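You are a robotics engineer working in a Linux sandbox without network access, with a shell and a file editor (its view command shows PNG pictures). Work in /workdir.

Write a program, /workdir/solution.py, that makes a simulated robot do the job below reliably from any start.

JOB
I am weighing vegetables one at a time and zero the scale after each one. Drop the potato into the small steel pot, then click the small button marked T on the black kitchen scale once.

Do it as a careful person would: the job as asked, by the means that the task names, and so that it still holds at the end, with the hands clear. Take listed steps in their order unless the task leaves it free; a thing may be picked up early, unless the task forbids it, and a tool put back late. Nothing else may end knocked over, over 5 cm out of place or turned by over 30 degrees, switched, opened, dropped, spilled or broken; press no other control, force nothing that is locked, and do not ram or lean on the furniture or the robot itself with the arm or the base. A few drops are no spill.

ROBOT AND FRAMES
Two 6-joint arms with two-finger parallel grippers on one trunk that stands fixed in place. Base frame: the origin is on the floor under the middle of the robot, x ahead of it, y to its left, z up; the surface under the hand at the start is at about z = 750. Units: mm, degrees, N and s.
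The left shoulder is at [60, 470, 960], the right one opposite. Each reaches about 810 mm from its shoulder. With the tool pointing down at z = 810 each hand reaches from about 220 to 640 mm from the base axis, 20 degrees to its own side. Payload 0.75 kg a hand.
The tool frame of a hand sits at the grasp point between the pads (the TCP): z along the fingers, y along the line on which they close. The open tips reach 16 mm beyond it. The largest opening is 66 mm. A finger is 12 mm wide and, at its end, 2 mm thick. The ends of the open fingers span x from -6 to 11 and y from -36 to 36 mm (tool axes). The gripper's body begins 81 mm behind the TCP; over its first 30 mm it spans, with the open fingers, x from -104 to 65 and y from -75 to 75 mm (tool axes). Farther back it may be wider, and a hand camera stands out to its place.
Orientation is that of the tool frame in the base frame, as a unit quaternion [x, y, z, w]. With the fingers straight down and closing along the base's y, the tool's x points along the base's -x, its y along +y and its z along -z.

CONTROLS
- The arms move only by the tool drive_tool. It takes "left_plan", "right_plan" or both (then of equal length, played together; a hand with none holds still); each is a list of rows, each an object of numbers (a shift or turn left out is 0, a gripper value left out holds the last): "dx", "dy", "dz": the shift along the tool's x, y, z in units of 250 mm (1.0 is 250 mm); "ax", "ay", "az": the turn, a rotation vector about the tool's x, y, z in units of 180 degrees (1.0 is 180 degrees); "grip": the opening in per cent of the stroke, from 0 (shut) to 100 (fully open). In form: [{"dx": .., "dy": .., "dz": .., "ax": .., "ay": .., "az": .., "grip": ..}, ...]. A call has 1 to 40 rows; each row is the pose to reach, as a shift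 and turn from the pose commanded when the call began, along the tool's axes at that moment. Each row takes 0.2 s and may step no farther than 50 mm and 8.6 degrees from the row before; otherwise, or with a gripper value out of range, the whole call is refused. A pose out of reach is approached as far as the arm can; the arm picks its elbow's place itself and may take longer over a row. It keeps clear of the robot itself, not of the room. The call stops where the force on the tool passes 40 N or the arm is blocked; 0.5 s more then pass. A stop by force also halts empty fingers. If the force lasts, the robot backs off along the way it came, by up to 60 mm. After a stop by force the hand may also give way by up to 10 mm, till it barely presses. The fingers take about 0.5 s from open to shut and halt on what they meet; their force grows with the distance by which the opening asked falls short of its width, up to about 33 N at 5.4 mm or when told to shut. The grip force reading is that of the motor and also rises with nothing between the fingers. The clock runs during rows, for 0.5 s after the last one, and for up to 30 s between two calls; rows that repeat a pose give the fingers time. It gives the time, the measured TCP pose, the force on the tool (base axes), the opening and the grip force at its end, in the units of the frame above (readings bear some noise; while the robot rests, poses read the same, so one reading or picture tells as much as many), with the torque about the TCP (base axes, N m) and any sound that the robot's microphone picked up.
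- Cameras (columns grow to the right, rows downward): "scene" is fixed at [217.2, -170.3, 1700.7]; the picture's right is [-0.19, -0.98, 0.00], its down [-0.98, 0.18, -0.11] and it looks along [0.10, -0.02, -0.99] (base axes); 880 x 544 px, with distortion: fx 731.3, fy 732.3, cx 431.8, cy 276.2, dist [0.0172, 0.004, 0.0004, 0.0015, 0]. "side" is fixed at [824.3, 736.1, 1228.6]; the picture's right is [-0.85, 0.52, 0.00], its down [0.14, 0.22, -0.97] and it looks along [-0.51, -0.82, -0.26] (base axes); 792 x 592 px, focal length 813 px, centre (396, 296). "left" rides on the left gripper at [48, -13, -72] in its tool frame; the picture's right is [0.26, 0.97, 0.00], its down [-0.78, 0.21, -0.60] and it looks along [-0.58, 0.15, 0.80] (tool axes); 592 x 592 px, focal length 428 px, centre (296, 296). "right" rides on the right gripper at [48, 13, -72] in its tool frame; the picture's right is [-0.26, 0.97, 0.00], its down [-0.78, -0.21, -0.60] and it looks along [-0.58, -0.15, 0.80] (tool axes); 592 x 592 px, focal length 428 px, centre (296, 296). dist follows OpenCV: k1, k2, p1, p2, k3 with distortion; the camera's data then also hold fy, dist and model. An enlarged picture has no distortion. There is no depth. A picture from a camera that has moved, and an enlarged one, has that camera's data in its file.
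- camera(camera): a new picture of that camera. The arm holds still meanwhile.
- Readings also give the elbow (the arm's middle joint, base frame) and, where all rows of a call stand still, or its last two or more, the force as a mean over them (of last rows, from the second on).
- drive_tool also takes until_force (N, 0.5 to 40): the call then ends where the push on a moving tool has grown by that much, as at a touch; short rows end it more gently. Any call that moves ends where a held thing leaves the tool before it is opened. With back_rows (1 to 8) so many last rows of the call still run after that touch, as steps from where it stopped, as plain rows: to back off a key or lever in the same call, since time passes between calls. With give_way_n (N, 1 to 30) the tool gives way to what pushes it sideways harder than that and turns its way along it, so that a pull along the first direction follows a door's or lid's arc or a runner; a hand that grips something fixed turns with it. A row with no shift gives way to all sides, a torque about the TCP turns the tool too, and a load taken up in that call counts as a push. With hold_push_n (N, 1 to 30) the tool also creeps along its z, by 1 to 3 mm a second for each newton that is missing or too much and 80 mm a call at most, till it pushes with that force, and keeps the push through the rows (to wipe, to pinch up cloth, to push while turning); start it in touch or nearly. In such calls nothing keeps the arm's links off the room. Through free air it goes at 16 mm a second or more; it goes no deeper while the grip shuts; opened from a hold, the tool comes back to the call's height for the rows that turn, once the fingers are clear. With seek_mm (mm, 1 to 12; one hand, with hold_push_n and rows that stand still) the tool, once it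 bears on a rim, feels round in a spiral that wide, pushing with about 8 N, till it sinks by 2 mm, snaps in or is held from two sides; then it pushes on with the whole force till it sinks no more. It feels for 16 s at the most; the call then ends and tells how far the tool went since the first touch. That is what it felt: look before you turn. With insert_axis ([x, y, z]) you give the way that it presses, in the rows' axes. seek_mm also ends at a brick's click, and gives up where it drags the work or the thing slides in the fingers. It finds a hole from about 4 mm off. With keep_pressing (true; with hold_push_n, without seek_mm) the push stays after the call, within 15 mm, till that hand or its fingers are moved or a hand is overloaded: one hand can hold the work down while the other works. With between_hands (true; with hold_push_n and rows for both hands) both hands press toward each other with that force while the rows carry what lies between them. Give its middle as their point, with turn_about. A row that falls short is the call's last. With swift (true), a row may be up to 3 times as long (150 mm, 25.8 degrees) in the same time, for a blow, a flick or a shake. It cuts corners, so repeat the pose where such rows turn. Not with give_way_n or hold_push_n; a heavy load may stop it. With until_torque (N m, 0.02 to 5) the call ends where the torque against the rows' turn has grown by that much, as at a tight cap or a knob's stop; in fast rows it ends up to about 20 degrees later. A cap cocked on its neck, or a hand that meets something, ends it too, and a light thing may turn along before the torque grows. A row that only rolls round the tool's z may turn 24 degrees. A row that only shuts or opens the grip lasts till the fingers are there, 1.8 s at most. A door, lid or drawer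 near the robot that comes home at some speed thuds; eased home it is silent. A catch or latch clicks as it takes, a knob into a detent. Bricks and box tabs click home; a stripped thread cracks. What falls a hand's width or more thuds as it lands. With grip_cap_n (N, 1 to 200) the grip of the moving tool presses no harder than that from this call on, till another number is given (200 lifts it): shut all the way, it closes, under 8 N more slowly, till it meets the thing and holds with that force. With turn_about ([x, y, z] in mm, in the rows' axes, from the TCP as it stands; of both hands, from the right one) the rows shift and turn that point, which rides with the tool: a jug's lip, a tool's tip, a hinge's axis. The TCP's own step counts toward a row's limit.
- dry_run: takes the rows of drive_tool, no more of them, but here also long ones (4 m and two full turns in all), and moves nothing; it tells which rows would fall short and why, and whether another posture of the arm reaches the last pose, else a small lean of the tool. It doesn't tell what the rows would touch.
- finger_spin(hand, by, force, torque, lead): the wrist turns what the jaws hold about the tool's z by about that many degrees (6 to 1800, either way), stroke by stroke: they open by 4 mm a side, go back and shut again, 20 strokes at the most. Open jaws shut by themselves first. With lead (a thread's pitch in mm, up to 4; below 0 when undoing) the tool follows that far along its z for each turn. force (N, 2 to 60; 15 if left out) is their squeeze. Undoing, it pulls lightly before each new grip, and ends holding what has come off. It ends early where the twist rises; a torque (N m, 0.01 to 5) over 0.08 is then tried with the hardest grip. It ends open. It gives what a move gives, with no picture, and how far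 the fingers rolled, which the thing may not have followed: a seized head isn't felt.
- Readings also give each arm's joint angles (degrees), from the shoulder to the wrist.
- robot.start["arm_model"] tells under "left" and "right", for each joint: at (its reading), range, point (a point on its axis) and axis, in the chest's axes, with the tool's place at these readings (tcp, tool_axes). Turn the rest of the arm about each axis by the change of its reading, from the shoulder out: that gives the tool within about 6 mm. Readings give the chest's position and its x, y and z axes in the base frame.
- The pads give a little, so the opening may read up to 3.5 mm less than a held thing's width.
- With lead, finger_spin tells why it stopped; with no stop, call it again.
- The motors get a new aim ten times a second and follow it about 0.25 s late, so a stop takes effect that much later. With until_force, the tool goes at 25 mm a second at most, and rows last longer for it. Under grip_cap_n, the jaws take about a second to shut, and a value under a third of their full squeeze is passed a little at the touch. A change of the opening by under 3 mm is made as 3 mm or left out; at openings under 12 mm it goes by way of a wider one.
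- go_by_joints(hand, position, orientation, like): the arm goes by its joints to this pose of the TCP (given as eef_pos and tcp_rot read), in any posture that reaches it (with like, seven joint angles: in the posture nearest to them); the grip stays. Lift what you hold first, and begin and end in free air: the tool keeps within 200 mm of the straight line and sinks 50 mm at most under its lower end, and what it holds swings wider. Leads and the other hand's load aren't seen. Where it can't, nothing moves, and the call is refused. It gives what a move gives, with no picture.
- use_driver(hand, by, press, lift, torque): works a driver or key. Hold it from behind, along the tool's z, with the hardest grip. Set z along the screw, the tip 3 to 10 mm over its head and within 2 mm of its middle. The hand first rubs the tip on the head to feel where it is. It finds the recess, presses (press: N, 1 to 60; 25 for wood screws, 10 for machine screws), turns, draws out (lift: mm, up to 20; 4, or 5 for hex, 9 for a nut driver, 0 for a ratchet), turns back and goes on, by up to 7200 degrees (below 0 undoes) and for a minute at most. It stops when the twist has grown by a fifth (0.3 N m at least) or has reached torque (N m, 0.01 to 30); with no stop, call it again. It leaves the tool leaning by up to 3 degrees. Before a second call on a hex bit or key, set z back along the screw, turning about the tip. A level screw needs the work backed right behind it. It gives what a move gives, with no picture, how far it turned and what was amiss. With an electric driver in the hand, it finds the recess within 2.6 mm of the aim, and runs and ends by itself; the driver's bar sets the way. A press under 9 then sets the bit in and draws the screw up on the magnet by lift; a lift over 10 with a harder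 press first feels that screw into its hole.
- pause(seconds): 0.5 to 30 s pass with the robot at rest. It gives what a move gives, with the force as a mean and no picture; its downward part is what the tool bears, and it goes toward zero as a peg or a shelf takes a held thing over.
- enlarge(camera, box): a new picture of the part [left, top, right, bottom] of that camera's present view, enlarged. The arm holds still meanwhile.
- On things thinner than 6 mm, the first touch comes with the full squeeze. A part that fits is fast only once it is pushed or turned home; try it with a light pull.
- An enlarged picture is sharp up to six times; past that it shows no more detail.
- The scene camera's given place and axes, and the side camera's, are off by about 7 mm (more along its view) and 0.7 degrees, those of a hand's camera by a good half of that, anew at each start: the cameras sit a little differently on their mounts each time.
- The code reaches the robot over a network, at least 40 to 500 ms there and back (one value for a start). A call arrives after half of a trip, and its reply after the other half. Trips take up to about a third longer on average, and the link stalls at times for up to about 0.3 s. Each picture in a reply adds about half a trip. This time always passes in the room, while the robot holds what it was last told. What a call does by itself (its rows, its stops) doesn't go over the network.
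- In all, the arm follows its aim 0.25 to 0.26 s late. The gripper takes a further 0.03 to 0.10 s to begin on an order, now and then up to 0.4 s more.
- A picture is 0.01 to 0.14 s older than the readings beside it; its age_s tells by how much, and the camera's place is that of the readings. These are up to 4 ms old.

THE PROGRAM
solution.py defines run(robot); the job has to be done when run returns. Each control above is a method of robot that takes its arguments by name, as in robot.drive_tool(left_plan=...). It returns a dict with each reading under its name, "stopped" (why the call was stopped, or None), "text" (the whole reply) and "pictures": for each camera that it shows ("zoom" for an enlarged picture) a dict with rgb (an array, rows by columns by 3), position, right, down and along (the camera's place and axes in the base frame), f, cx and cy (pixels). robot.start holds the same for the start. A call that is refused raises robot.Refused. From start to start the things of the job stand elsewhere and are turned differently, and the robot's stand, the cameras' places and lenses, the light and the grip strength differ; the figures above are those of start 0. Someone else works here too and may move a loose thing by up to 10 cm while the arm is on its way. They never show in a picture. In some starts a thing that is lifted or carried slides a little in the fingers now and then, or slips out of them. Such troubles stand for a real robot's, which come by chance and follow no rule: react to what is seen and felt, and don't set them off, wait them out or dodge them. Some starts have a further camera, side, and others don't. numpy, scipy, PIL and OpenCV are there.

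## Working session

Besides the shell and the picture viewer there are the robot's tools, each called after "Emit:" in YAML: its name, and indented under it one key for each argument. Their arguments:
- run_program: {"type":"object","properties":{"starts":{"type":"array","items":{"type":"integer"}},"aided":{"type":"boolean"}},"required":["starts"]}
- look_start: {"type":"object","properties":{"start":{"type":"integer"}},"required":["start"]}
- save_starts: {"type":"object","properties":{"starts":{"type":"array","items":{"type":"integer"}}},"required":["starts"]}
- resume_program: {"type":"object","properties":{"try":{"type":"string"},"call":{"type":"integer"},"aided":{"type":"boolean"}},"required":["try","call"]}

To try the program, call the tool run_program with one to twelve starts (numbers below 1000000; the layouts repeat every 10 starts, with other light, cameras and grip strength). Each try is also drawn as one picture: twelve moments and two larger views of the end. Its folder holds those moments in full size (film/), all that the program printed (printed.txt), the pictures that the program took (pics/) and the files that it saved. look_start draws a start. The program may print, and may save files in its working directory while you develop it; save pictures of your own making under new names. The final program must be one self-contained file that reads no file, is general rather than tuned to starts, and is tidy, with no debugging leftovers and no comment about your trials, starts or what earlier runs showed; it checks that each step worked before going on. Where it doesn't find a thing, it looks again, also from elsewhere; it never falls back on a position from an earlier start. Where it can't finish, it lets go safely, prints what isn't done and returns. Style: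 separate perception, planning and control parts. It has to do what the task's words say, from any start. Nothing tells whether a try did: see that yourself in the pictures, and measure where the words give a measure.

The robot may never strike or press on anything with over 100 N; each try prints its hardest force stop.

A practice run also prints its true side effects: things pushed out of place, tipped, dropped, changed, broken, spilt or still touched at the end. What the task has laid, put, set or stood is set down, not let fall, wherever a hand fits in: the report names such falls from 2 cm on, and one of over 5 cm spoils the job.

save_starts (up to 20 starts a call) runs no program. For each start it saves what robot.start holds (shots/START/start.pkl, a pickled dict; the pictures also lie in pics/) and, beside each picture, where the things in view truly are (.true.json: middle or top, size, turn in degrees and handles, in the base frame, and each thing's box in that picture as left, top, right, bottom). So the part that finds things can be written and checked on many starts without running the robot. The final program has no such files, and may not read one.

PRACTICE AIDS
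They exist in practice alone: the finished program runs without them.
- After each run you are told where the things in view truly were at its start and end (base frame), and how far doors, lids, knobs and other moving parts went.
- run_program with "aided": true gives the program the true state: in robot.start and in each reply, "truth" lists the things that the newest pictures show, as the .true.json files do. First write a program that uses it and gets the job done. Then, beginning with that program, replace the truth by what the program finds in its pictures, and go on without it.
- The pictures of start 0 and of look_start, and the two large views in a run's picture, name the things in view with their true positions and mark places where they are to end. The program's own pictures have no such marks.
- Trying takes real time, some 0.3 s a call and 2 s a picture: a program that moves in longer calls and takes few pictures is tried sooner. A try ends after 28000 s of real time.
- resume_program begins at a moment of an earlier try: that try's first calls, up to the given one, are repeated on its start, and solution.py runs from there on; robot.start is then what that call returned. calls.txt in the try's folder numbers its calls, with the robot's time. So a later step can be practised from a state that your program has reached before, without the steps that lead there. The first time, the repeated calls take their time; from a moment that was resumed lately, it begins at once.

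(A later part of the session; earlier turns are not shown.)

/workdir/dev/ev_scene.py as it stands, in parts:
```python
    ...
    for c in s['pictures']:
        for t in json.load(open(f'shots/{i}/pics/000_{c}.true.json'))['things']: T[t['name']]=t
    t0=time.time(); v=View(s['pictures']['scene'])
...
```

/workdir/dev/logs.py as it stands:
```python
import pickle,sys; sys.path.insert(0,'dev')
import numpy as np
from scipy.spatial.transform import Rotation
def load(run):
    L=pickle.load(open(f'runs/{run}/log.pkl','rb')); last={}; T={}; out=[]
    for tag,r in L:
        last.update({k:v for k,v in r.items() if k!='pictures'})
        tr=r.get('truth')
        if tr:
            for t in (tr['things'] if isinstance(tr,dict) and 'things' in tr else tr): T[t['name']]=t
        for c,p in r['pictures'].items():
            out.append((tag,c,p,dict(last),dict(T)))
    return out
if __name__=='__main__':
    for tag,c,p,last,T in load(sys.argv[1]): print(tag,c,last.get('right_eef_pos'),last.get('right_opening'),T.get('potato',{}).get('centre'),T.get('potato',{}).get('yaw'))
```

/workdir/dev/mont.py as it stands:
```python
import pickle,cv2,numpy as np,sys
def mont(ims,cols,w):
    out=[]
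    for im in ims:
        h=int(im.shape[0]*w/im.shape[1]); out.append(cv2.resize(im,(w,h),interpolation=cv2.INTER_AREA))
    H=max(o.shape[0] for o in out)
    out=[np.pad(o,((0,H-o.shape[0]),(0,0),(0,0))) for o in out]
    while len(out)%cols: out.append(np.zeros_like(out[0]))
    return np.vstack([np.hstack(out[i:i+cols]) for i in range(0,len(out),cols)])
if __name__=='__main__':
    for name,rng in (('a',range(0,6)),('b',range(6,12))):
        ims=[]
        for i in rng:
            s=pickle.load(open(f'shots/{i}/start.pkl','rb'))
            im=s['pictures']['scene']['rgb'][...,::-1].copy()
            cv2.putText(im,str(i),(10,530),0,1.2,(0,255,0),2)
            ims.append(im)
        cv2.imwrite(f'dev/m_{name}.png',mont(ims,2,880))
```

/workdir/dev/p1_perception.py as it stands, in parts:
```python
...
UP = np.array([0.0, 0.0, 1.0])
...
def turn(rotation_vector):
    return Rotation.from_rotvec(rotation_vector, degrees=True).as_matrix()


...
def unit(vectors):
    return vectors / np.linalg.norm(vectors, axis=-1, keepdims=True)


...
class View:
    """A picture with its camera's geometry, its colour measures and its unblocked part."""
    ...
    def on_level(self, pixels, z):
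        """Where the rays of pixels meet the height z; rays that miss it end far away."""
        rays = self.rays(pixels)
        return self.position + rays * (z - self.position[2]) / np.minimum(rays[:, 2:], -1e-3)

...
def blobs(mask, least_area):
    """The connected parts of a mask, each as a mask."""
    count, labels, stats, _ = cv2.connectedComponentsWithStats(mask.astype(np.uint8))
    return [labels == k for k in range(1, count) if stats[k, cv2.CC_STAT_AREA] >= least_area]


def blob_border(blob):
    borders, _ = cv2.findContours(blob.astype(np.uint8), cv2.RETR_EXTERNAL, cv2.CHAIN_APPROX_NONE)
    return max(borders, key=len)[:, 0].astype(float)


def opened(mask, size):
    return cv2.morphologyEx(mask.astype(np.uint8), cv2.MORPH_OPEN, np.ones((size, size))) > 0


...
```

View /workdir/dev/v.png

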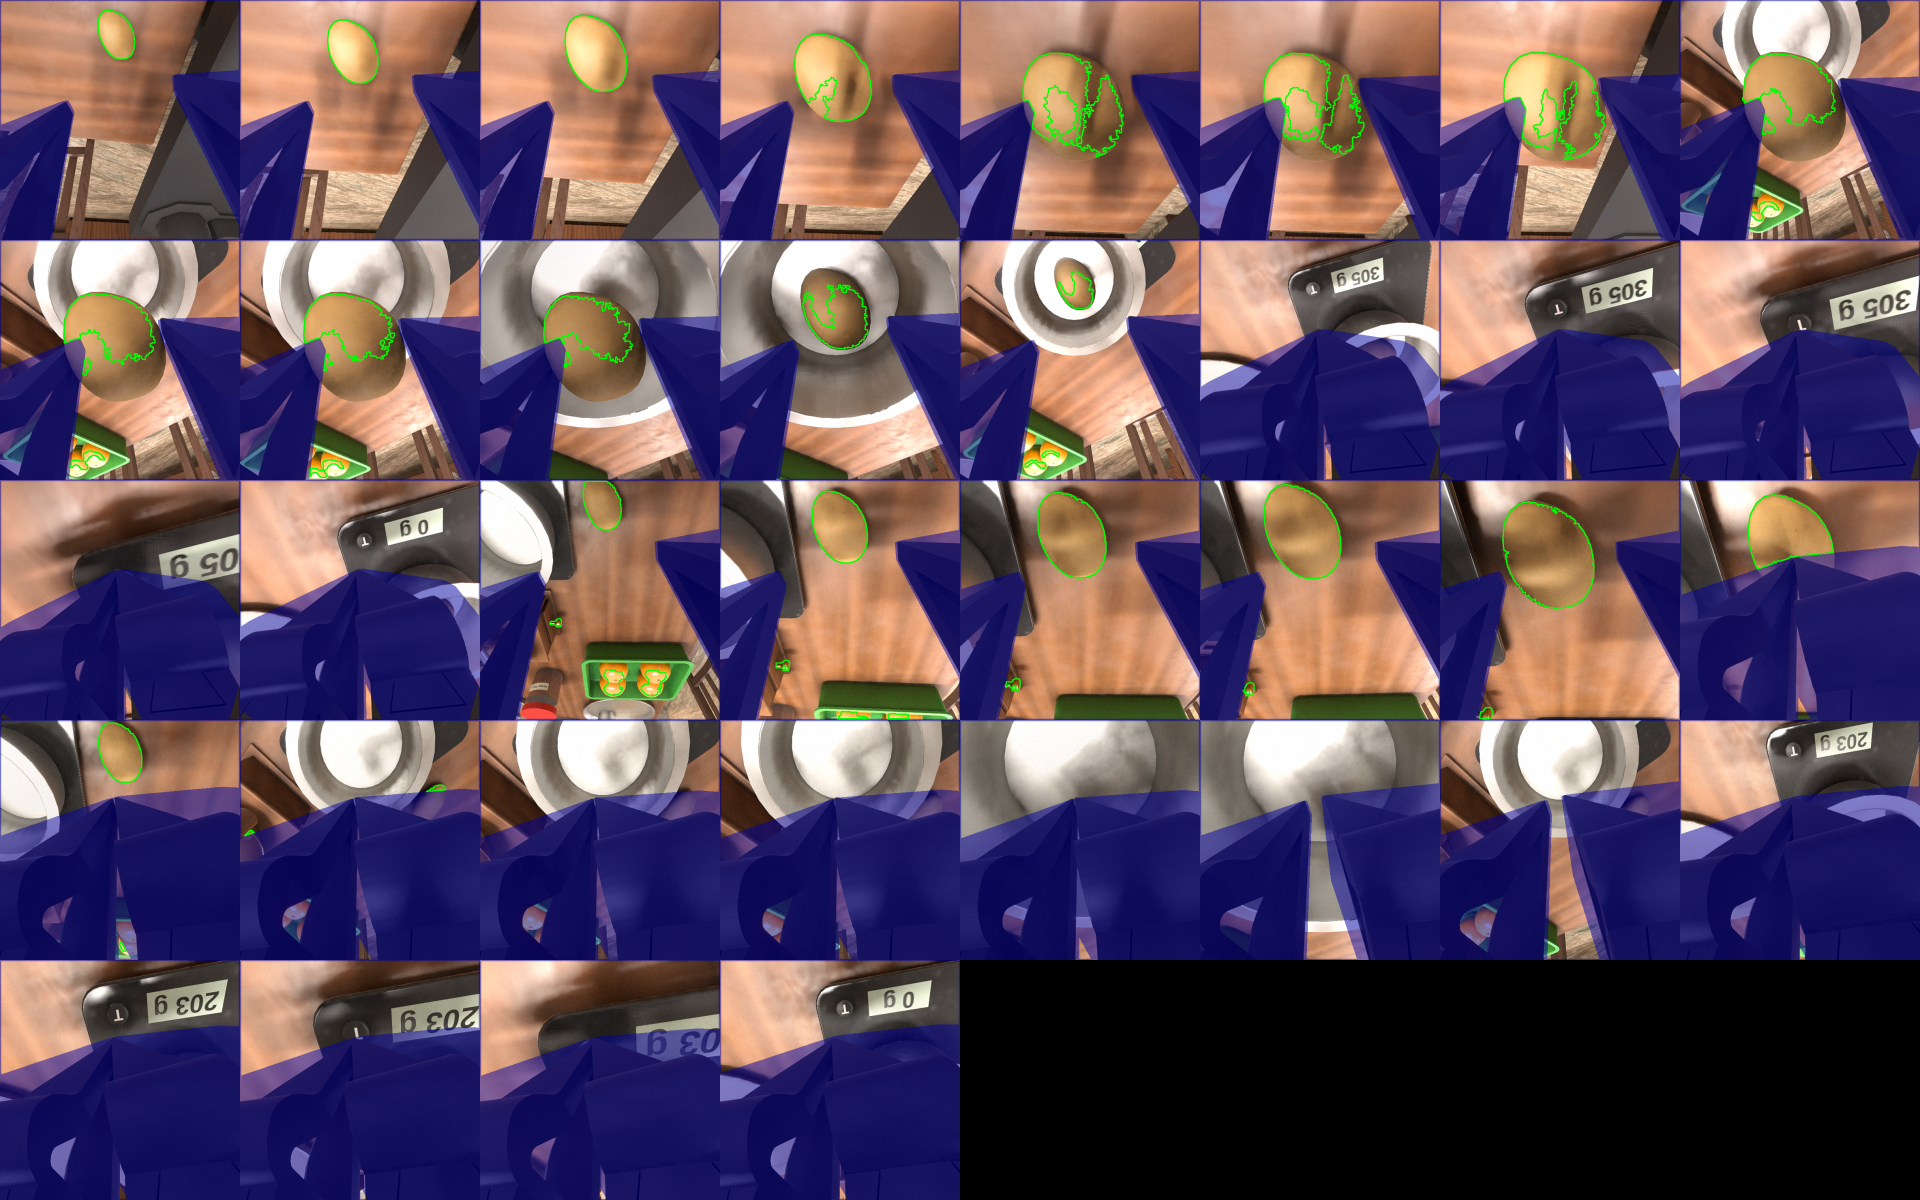

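```bash
cd /workdir && cat > dev/pcol.py <<'E'
import sys,json,pickle; sys.path.insert(0,'/workdir/dev')
from logs import *
from p1_perception import *
from mont import mont
np.set_printoptions(precision=2,suppress=True,linewidth=200)
ims=[]
def crop(p,box,name):
    v=View(p); l,t,r,b=box; cx,cy=(l+r)//2,(t+b)//2; h=int(max(r-l,b-t)*0.9)
    if cx<5 or cy<5 or cx>v.grey.shape[1]-5 or cy>v.grey.shape[0]-5: return
    g=lambda a:cv2.resize(cv2.getRectSubPix(a,(2*h,2*h),(cx,cy)),(128,128),interpolation=cv2.INTER_AREA)
    a=g(p['rgb'][...,::-1].copy()); y=g(v.yellowness); rd=g(v.redness)
    yy=cv2.applyColorMap(np.clip((y+0.15)/0.65*255,0,255).astype(np.uint8),cv2.COLORMAP_TURBO)
    cv2.putText(a,name,(2,12),0,0.4,(0,255,0),1)
    ims.append(np.hstack([a,yy]))
    print(name,'potato y',np.percentile(y[50:78,50:78],[5,50,95]),'r',np.percentile(rd[50:78,50:78],[5,50,95]),'all y',np.percentile(y,[10,40]),'r %.2f'%np.median(rd))
for i in range(20):
    s=pickle.load(open(f'shots/{i}/start.pkl','rb'))
    for c,p in s['pictures'].items():
        for t in json.load(open(f'shots/{i}/pics/000_{c}.true.json'))['things']:
            if t['name']=='potato' and 'box' in t: crop(p,t['box'],f'{i} {c}')
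cv2.imwrite('dev/v.png',mont(ims,7,256))
E
python dev/pcol.py
```

```text
0 scene potato y [0.2  0.22 0.23] r [0.13 0.19 0.25] all y [-0.05 -0.04] r 0.23
0 left potato y [0.21 0.24 0.27] r [0.01 0.09 0.22] all y [-0.03 -0.02] r 0.17
0 side potato y [0.15 0.2  0.23] r [0.14 0.19 0.21] all y [-0.06 -0.03] r 0.26
1 scene potato y [0.24 0.27 0.3 ] r [0.2  0.24 0.26] all y [-0.    0.01] r 0.25
1 left potato y [0.22 0.26 0.3 ] r [0.24 0.26 0.28] all y [-0.02 -0.01] r 0.27
1 side potato y [0.22 0.25 0.28] r [0.17 0.22 0.25] all y [0.01 0.03] r 0.30
2 scene potato y [0.16 0.2  0.24] r [0.22 0.24 0.3 ] all y [-0.05 -0.03] r 0.31
2 left potato y [0.17 0.21 0.27] r [0.19 0.2  0.26] all y [-0.05 -0.03] r 0.25
2 side potato y [0.16 0.2  0.22] r [0.21 0.27 0.45] all y [-0.04 -0.02] r 0.38
3 scene potato y [0.23 0.25 0.28] r [0.02 0.13 0.2 ] all y [-0.04 -0.03] r 0.23
3 right potato y [0.21 0.24 0.26] r [0.2  0.22 0.25] all y [-0.04 -0.02] r 0.29
3 left potato y [0.2  0.23 0.27] r [0.12 0.19 0.23] all y [-0.03 -0.02] r 0.24
3 side potato y [0.17 0.21 0.26] r [0.15 0.21 0.31] all y [-0.04 -0.02] r 0.28
4 scene potato y [0.23 0.24 0.27] r [0.01 0.08 0.17] all y [-0.02 -0.01] r 0.17
4 left potato y [0.22 0.25 0.28] r [0.1  0.21 0.25] all y [-0.03 -0.02] r 0.24
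4 side potato y [0.16 0.21 0.24] r [0.19 0.2  0.24] all y [-0.06 -0.03] r 0.28
5 scene potato y [0.2  0.24 0.27] r [0.21 0.22 0.24] all y [-0.01 -0.  ] r 0.25
5 left potato y [0.23 0.26 0.3 ] r [0.17 0.2  0.23] all y [0.01 0.04] r 0.30
5 side potato y [0.21 0.25 0.27] r [0.21 0.23 0.36] all y [-0.01  0.01] r 0.37
6 scene potato y [0.2  0.24 0.26] r [0.23 0.27 0.31] all y [-0.04 -0.03] r 0.26
6 right potato y [0.22 0.24 0.26] r [0.18 0.21 0.25] all y [-0.03 -0.01] r 0.25
6 left potato y [0.19 0.24 0.26] r [0.22 0.25 0.29] all y [-0.05 -0.03] r 0.24
6 side potato y [0.2  0.21 0.23] r [0.22 0.27 0.28] all y [-0.06 -0.04] r 0.23
7 scene potato y [0.22 0.25 0.28] r [0.1  0.17 0.21] all y [-0.01  0.  ] r 0.24
7 left potato y [0.19 0.23 0.27] r [0.16 0.19 0.23] all y [-0.02 -0.  ] r 0.28
7 side potato y [0.19 0.22 0.25] r [0.11 0.21 0.24] all y [0.01 0.03] r 0.34
8 scene potato y [0.19 0.23 0.27] r [0.17 0.2  0.23] all y [-0.03 -0.01] r 0.25
8 left potato y [0.16 0.2  0.24] r [0.18 0.23 0.26] all y [-0.07 -0.06] r 0.25
8 side potato y [0.17 0.19 0.22] r [0.2  0.22 0.25] all y [-0.07 -0.05] r 0.30
9 scene potato y [0.21 0.24 0.27] r [0.11 0.21 0.25] all y [-0.04 -0.03] r 0.25
9 left potato y [0.25 0.26 0.28] r [0.07 0.21 0.27] all y [-0.05 -0.04] r 0.24
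9 side potato y [0.16 0.21 0.23] r [0.18 0.23 0.27] all y [-0.07 -0.05] r 0.22
10 scene potato y [0.17 0.2  0.24] r [0.16 0.19 0.22] all y [-0.05 -0.04] r 0.22
10 right potato y [-0.05  0.2   0.24] r [0.19 0.23 0.27] all y [-0.06 -0.04] r 0.23
10 left potato y [0.16 0.2  0.24] r [0.15 0.19 0.23] all y [-0.07 -0.05] r 0.20
10 side potato y [0.17 0.21 0.23] r [0.22 0.24 0.28] all y [-0.07 -0.04] r 0.31
11 scene potato y [0.24 0.26 0.28] r [0.07 0.18 0.25] all y [-0.03 -0.02] r 0.25
11 left potato y [0.22 0.29 0.31] r [0.23 0.24 0.25] all y [-0.02 -0.  ] r 0.23
11 side potato y [0.19 0.24 0.26] r [0.21 0.27 0.34] all y [-0.02 -0.  ] r 0.34
12 scene potato y [0.26 0.29 0.31] r [0.02 0.08 0.27] all y [-0.02 -0.  ] r 0.30
12 left potato y [0.24 0.27 0.29] r [0.08 0.13 0.3 ] all y [-0.04 -0.02] r 0.31
12 side potato y [0.18 0.21 0.25] r [0.2  0.28 0.31] all y [-0.04 -0.01] r 0.40
13 scene potato y [0.23 0.26 0.3 ] r [0.16 0.19 0.22] all y [0.01 0.02] r 0.21
13 right potato y [0.19 0.23 0.27] r [0.23 0.24 0.26] all y [-0.04 -0.03] r 0.32
13 left potato y [0.25 0.29 0.32] r [0.15 0.23 0.26] all y [0.01 0.02] r 0.24
13 side potato y [0.22 0.26 0.29] r [0.12 0.25 0.38] all y [0.01 0.03] r 0.32
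14 scene potato y [0.24 0.28 0.31] r [0.03 0.14 0.23] all y [0.   0.01] r 0.17
14 left potato y [0.23 0.27 0.31] r [0.04 0.15 0.22] all y [-0.    0.01] r 0.17
14 side potato y [0.21 0.27 0.29] r [0.17 0.23 0.26] all y [0.01 0.03] r 0.30
15 scene potato y [0.11 0.15 0.19] r [0.23 0.25 0.26] all y [-0.08 -0.07] r 0.21
15 left potato y [0.19 0.22 0.25] r [0.07 0.18 0.24] all y [-0.05 -0.02] r 0.30
15 side potato y [0.15 0.16 0.19] r [0.17 0.26 0.3 ] all y [-0.08 -0.05] r 0.34
16 scene potato y [0.23 0.25 0.28] r [0.02 0.07 0.16] all y [0.02 0.04] r 0.25
16 left potato y [0.22 0.26 0.3 ] r [0.04 0.16 0.22] all y [-0.02 -0.  ] r 0.17
16 side potato y [0.34 0.36 0.38] r [0.05 0.14 0.23] all y [0.11 0.13] r 0.27
17 scene potato y [0.18 0.21 0.24] r [0.15 0.2  0.23] all y [-0.05 -0.04] r 0.21
17 left potato y [0.15 0.19 0.23] r [0.23 0.26 0.28] all y [-0.07 -0.05] r 0.34
17 side potato y [0.16 0.19 0.22] r [0.11 0.25 0.28] all y [-0.02  0.01] r 0.36
18 scene potato y [0.23 0.24 0.26] r [0.08 0.15 0.23] all y [-0.04 -0.03] r 0.23
18 left potato y [0.25 0.27 0.3 ] r [0.01 0.07 0.19] all y [-0.02 -0.  ] r 0.25
18 side potato y [0.2  0.22 0.24] r [0.11 0.14 0.21] all y [-0.05 -0.03] r 0.26
19 scene potato y [0.21 0.26 0.29] r [0.22 0.23 0.26] all y [-0.03 -0.02] r 0.21
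19 right potato y [0.22 0.24 0.26] r [0.24 0.27 0.31] all y [-0.03 -0.01] r 0.31
19 left potato y [-0.03  0.27  0.29] r [0.21 0.26 0.3 ] all y [-0.03 -0.02] r 0.26
19 side potato y [0.16 0.22 0.24] r [0.26 0.3  0.33] all y [-0.05 -0.02] r 0.26
```

View /workdir/dev/v.png

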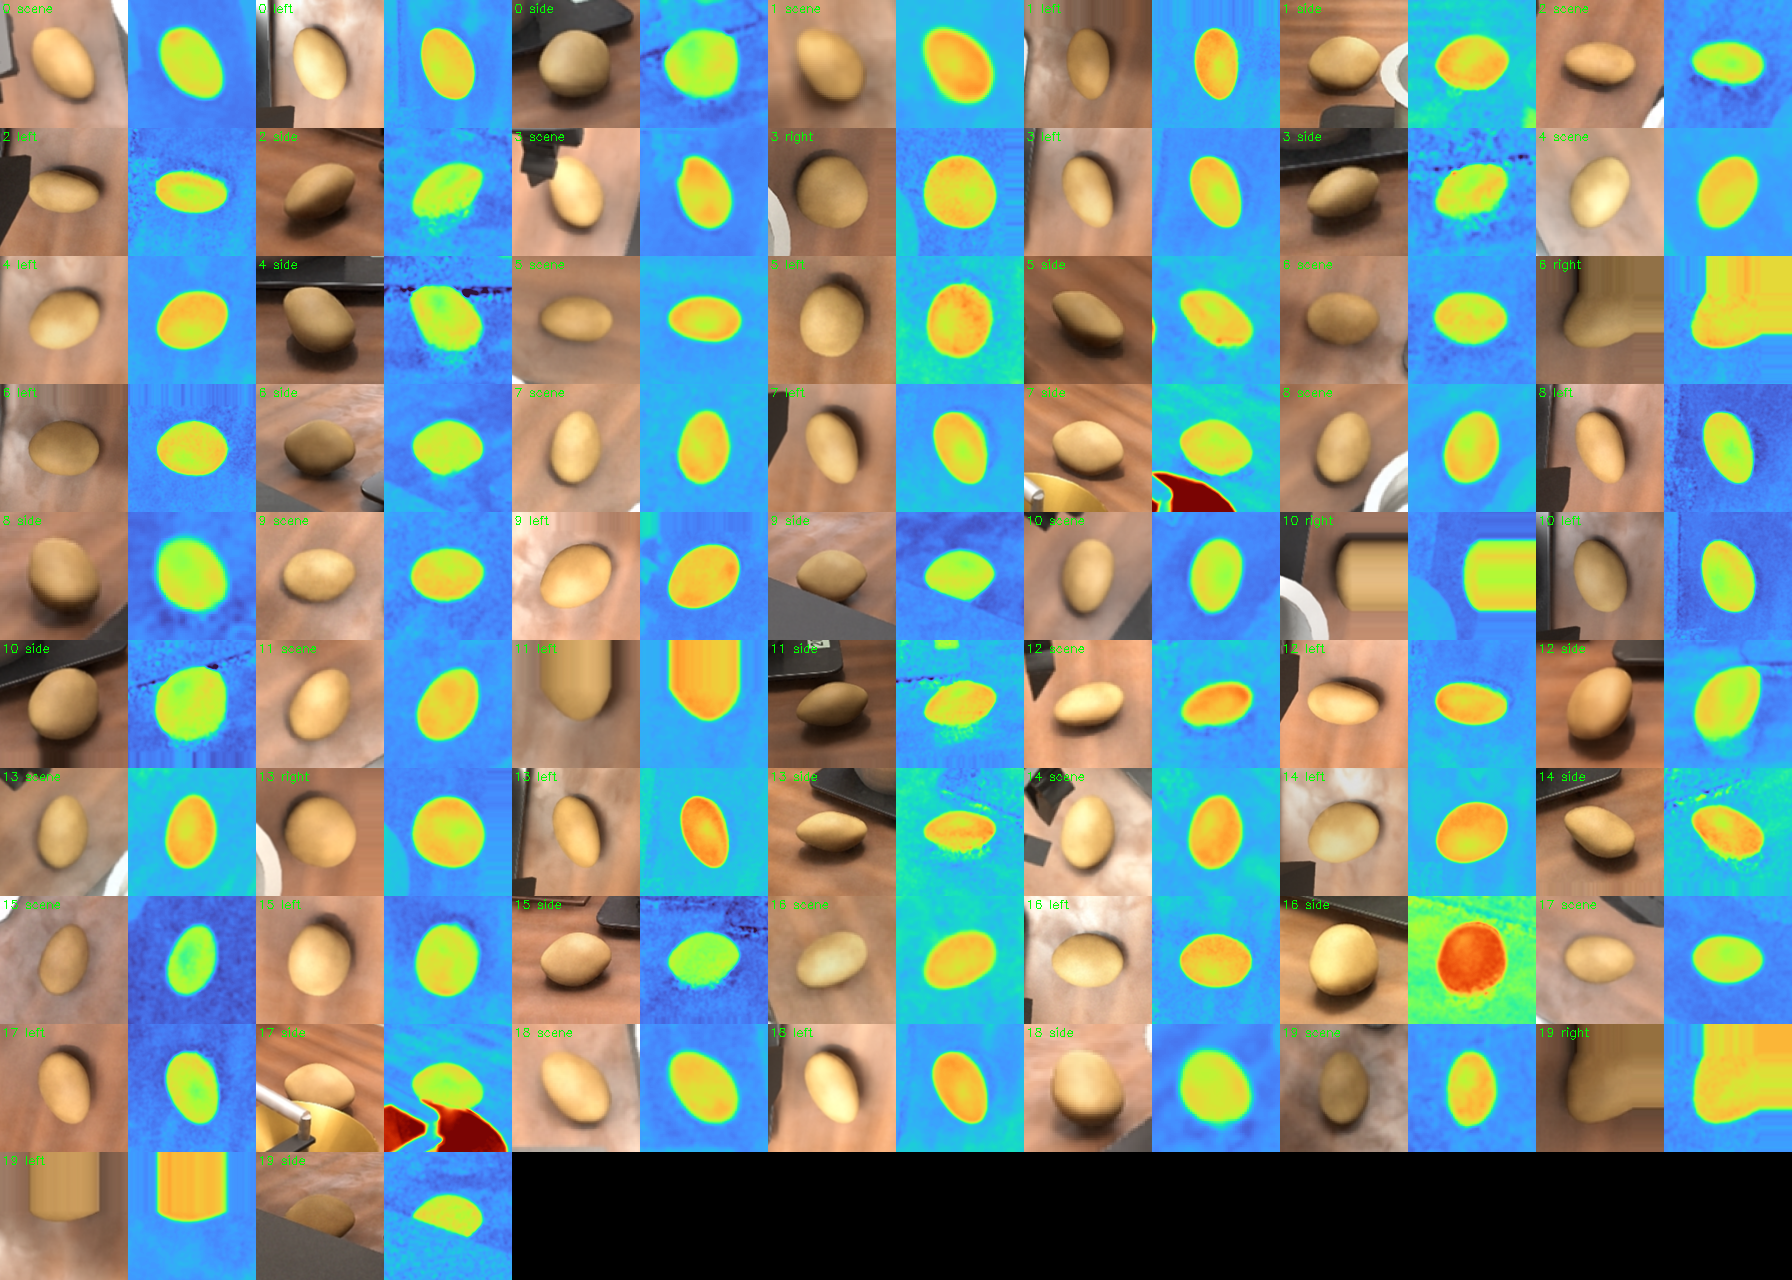

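```bash
cd /workdir && cat > dev/pshape2.py <<'E'
import sys,json,pickle; sys.path.insert(0,'/workdir/dev')
from logs import *
from p1_perception import *
np.set_printoptions(precision=1,suppress=True,linewidth=200)
for i in [0,10,1,11,2,12,3,13,4,14,5,15,6,16,7,17,8,18,9,19]:
    s=pickle.load(open(f'shots/{i}/start.pkl','rb'))
    t=[t for t in json.load(open(f'shots/{i}/pics/000_scene.true.json'))['things'] if t['name']=='potato'][0]
    v=View(s['pictures']['scene']); l,tp,r,b=t['box']
    y=v.yellowness; base=np.median(y[max(tp-20,0):b+20,max(l-20,0):r+20])
    m=np.zeros(y.shape,bool); m[max(tp-5,0):b+5,max(l-5,0):r+5]=1; m&=y>base+0.13
    bb=max(blobs(m,100),key=lambda b:b.sum()); P=v.on_level(blob_border(bb),t['centre'][2])[:,:2]
    e=cv2.fitEllipse(P.astype(np.float32))
    print(i,t['centre'],t['size'],t['yaw'],t['tilt'],t['foot_top_z'],'ell',np.array(e[1]),round((e[2]+90-t['yaw']+90)%180-90))
E
python dev/pshape2.py
```

```text
0 [404.0, -23.0, 772.0] [72.0, 52.0, 44.0] -170.0 0 [750.0, 794.0] ell [46.3 71.9] 15
10 [404.0, -23.0, 772.0] [72.0, 52.0, 44.0] -170.0 0 [750.0, 794.0] ell [46.  71.7] 14
1 [278.0, 43.0, 772.0] [72.0, 52.0, 44.0] 5.0 0 [750.0, 794.0] ell [46.5 71.4] 17
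11 [278.0, 43.0, 772.0] [72.0, 52.0, 44.0] 5.0 0 [750.0, 794.0] ell [50.  72.9] 22
2 [467.0, 41.0, 772.0] [72.0, 52.0, 44.0] 88.0 0 [750.0, 794.0] ell [43.4 72.1] 16
12 [467.0, 41.0, 772.0] [72.0, 52.0, 44.0] 88.0 0 [750.0, 794.0] ell [45.  71.4] 16
3 [378.0, 33.0, 772.0] [72.0, 52.0, 44.0] 15.0 0 [750.0, 794.0] ell [46.  72.7] 16
13 [378.0, 33.0, 772.0] [72.0, 52.0, 44.0] 15.0 0 [750.0, 794.0] ell [46.9 71.7] 21
4 [369.0, 92.0, 772.0] [72.0, 52.0, 44.0] -73.0 0 [750.0, 794.0] ell [48.3 71.2] 15
14 [369.0, 92.0, 772.0] [72.0, 52.0, 44.0] -73.0 0 [750.0, 794.0] ell [50.9 73.3] 25
5 [568.0, -3.0, 772.0] [72.0, 52.0, 44.0] 173.0 0 [750.0, 794.0] ell [44.9 72.7] 16
15 [568.0, -3.0, 772.0] [72.0, 52.0, 44.0] 173.0 0 [750.0, 794.0] ell [44.8 70.1] 18
6 [341.0, 42.0, 772.0] [72.0, 52.0, 44.0] -93.0 0 [750.0, 794.0] ell [51.5 71.1] 17
16 [341.0, 42.0, 772.0] [72.0, 52.0, 44.0] -93.0 0 [750.0, 794.0] ell [44.4 70. ] 16
7 [488.0, 56.0, 772.0] [72.0, 52.0, 44.0] 8.0 0 [750.0, 794.0] ell [48.7 74.8] 22
17 [488.0, 56.0, 772.0] [72.0, 52.0, 44.0] 8.0 0 [750.0, 794.0] ell [48.2 72.3] 21
8 [433.0, -23.0, 772.0] [72.0, 52.0, 44.0] 12.0 0 [750.0, 794.0] ell [47.8 73.9] 25
18 [433.0, -23.0, 772.0] [72.0, 52.0, 44.0] 12.0 0 [750.0, 794.0] ell [45.9 71.5] 19
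9 [298.0, 37.0, 772.0] [72.0, 52.0, 44.0] -68.0 0 [750.0, 794.0] ell [53.5 71. ] 19
19 [298.0, 37.0, 772.0] [72.0, 52.0, 44.0] -69.0 0 [750.0, 794.0] ell [46.6 74.1] 20
```

```bash
cd /workdir && cat > dev/pshape3.py <<'E'
import sys,json,pickle; sys.path.insert(0,'/workdir/dev')
from logs import *
from p1_perception import *
np.set_printoptions(precision=1,suppress=True,linewidth=200)
obs=[]
for i in range(20):
  s=pickle.load(open(f'shots/{i}/start.pkl','rb'))
  for c in s['pictures']:
    t=[t for t in json.load(open(f'shots/{i}/pics/000_{c}.true.json'))['things'] if t['name']=='potato' and 'box' in t]
    if not t or (i,c) in [(3,'scene'),(2,'left'),(9,'side'),(19,'side'),(17,'side'),(7,'side')]: continue
    t=t[0]; v=View(s['pictures'][c]); l,tp,r,b=t['box']
    if l<5 or tp<5 or r>v.grey.shape[1]-5 or b>v.grey.shape[0]-5: continue
    y=v.yellowness; base=np.median(y[max(tp-20,0):b+20,max(l-20,0):r+20])
    m=np.zeros(y.shape,bool); m[max(tp-5,0):b+5,max(l-5,0):r+5]=1; m&=y>base+0.13
    bb=max(blobs(opened(m,3),100),key=lambda b:b.sum()); bd=blob_border(bb); bd=bd[::len(bd)//40]
    rays=v.rays(bd); R=turn(t['yaw']*UP); d=np.linalg.norm(v.position-t['centre'])
    el=cv2.fitEllipse(bd.astype(np.float32)); mid=v.rays(np.array(el[0]))[0]
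    obs.append((-mid*d@R,rays@R))
def f(x):
    R=turn(x[3:6]); out=[]
    for e,r in obs:
        out.append((np.linalg.norm(np.cross(e@R/x[:3],unit(r@R/x[:3])),axis=1)-1)*25)
    return np.concatenate(out)
r=least_squares(f,[37,27,20,20,0,18],loss='soft_l1'); print(len(obs),r.x,np.abs(r.fun).mean(),turn(r.x[3:]).round(2).tolist())
E
python dev/pshape3.py
```

```text
54 [35.3 25.8 18.6 35.9  1.2 18.7] 0.7804505490060022 [[0.95, -0.29, 0.12], [0.31, 0.76, -0.57], [0.08, 0.58, 0.81]]
```

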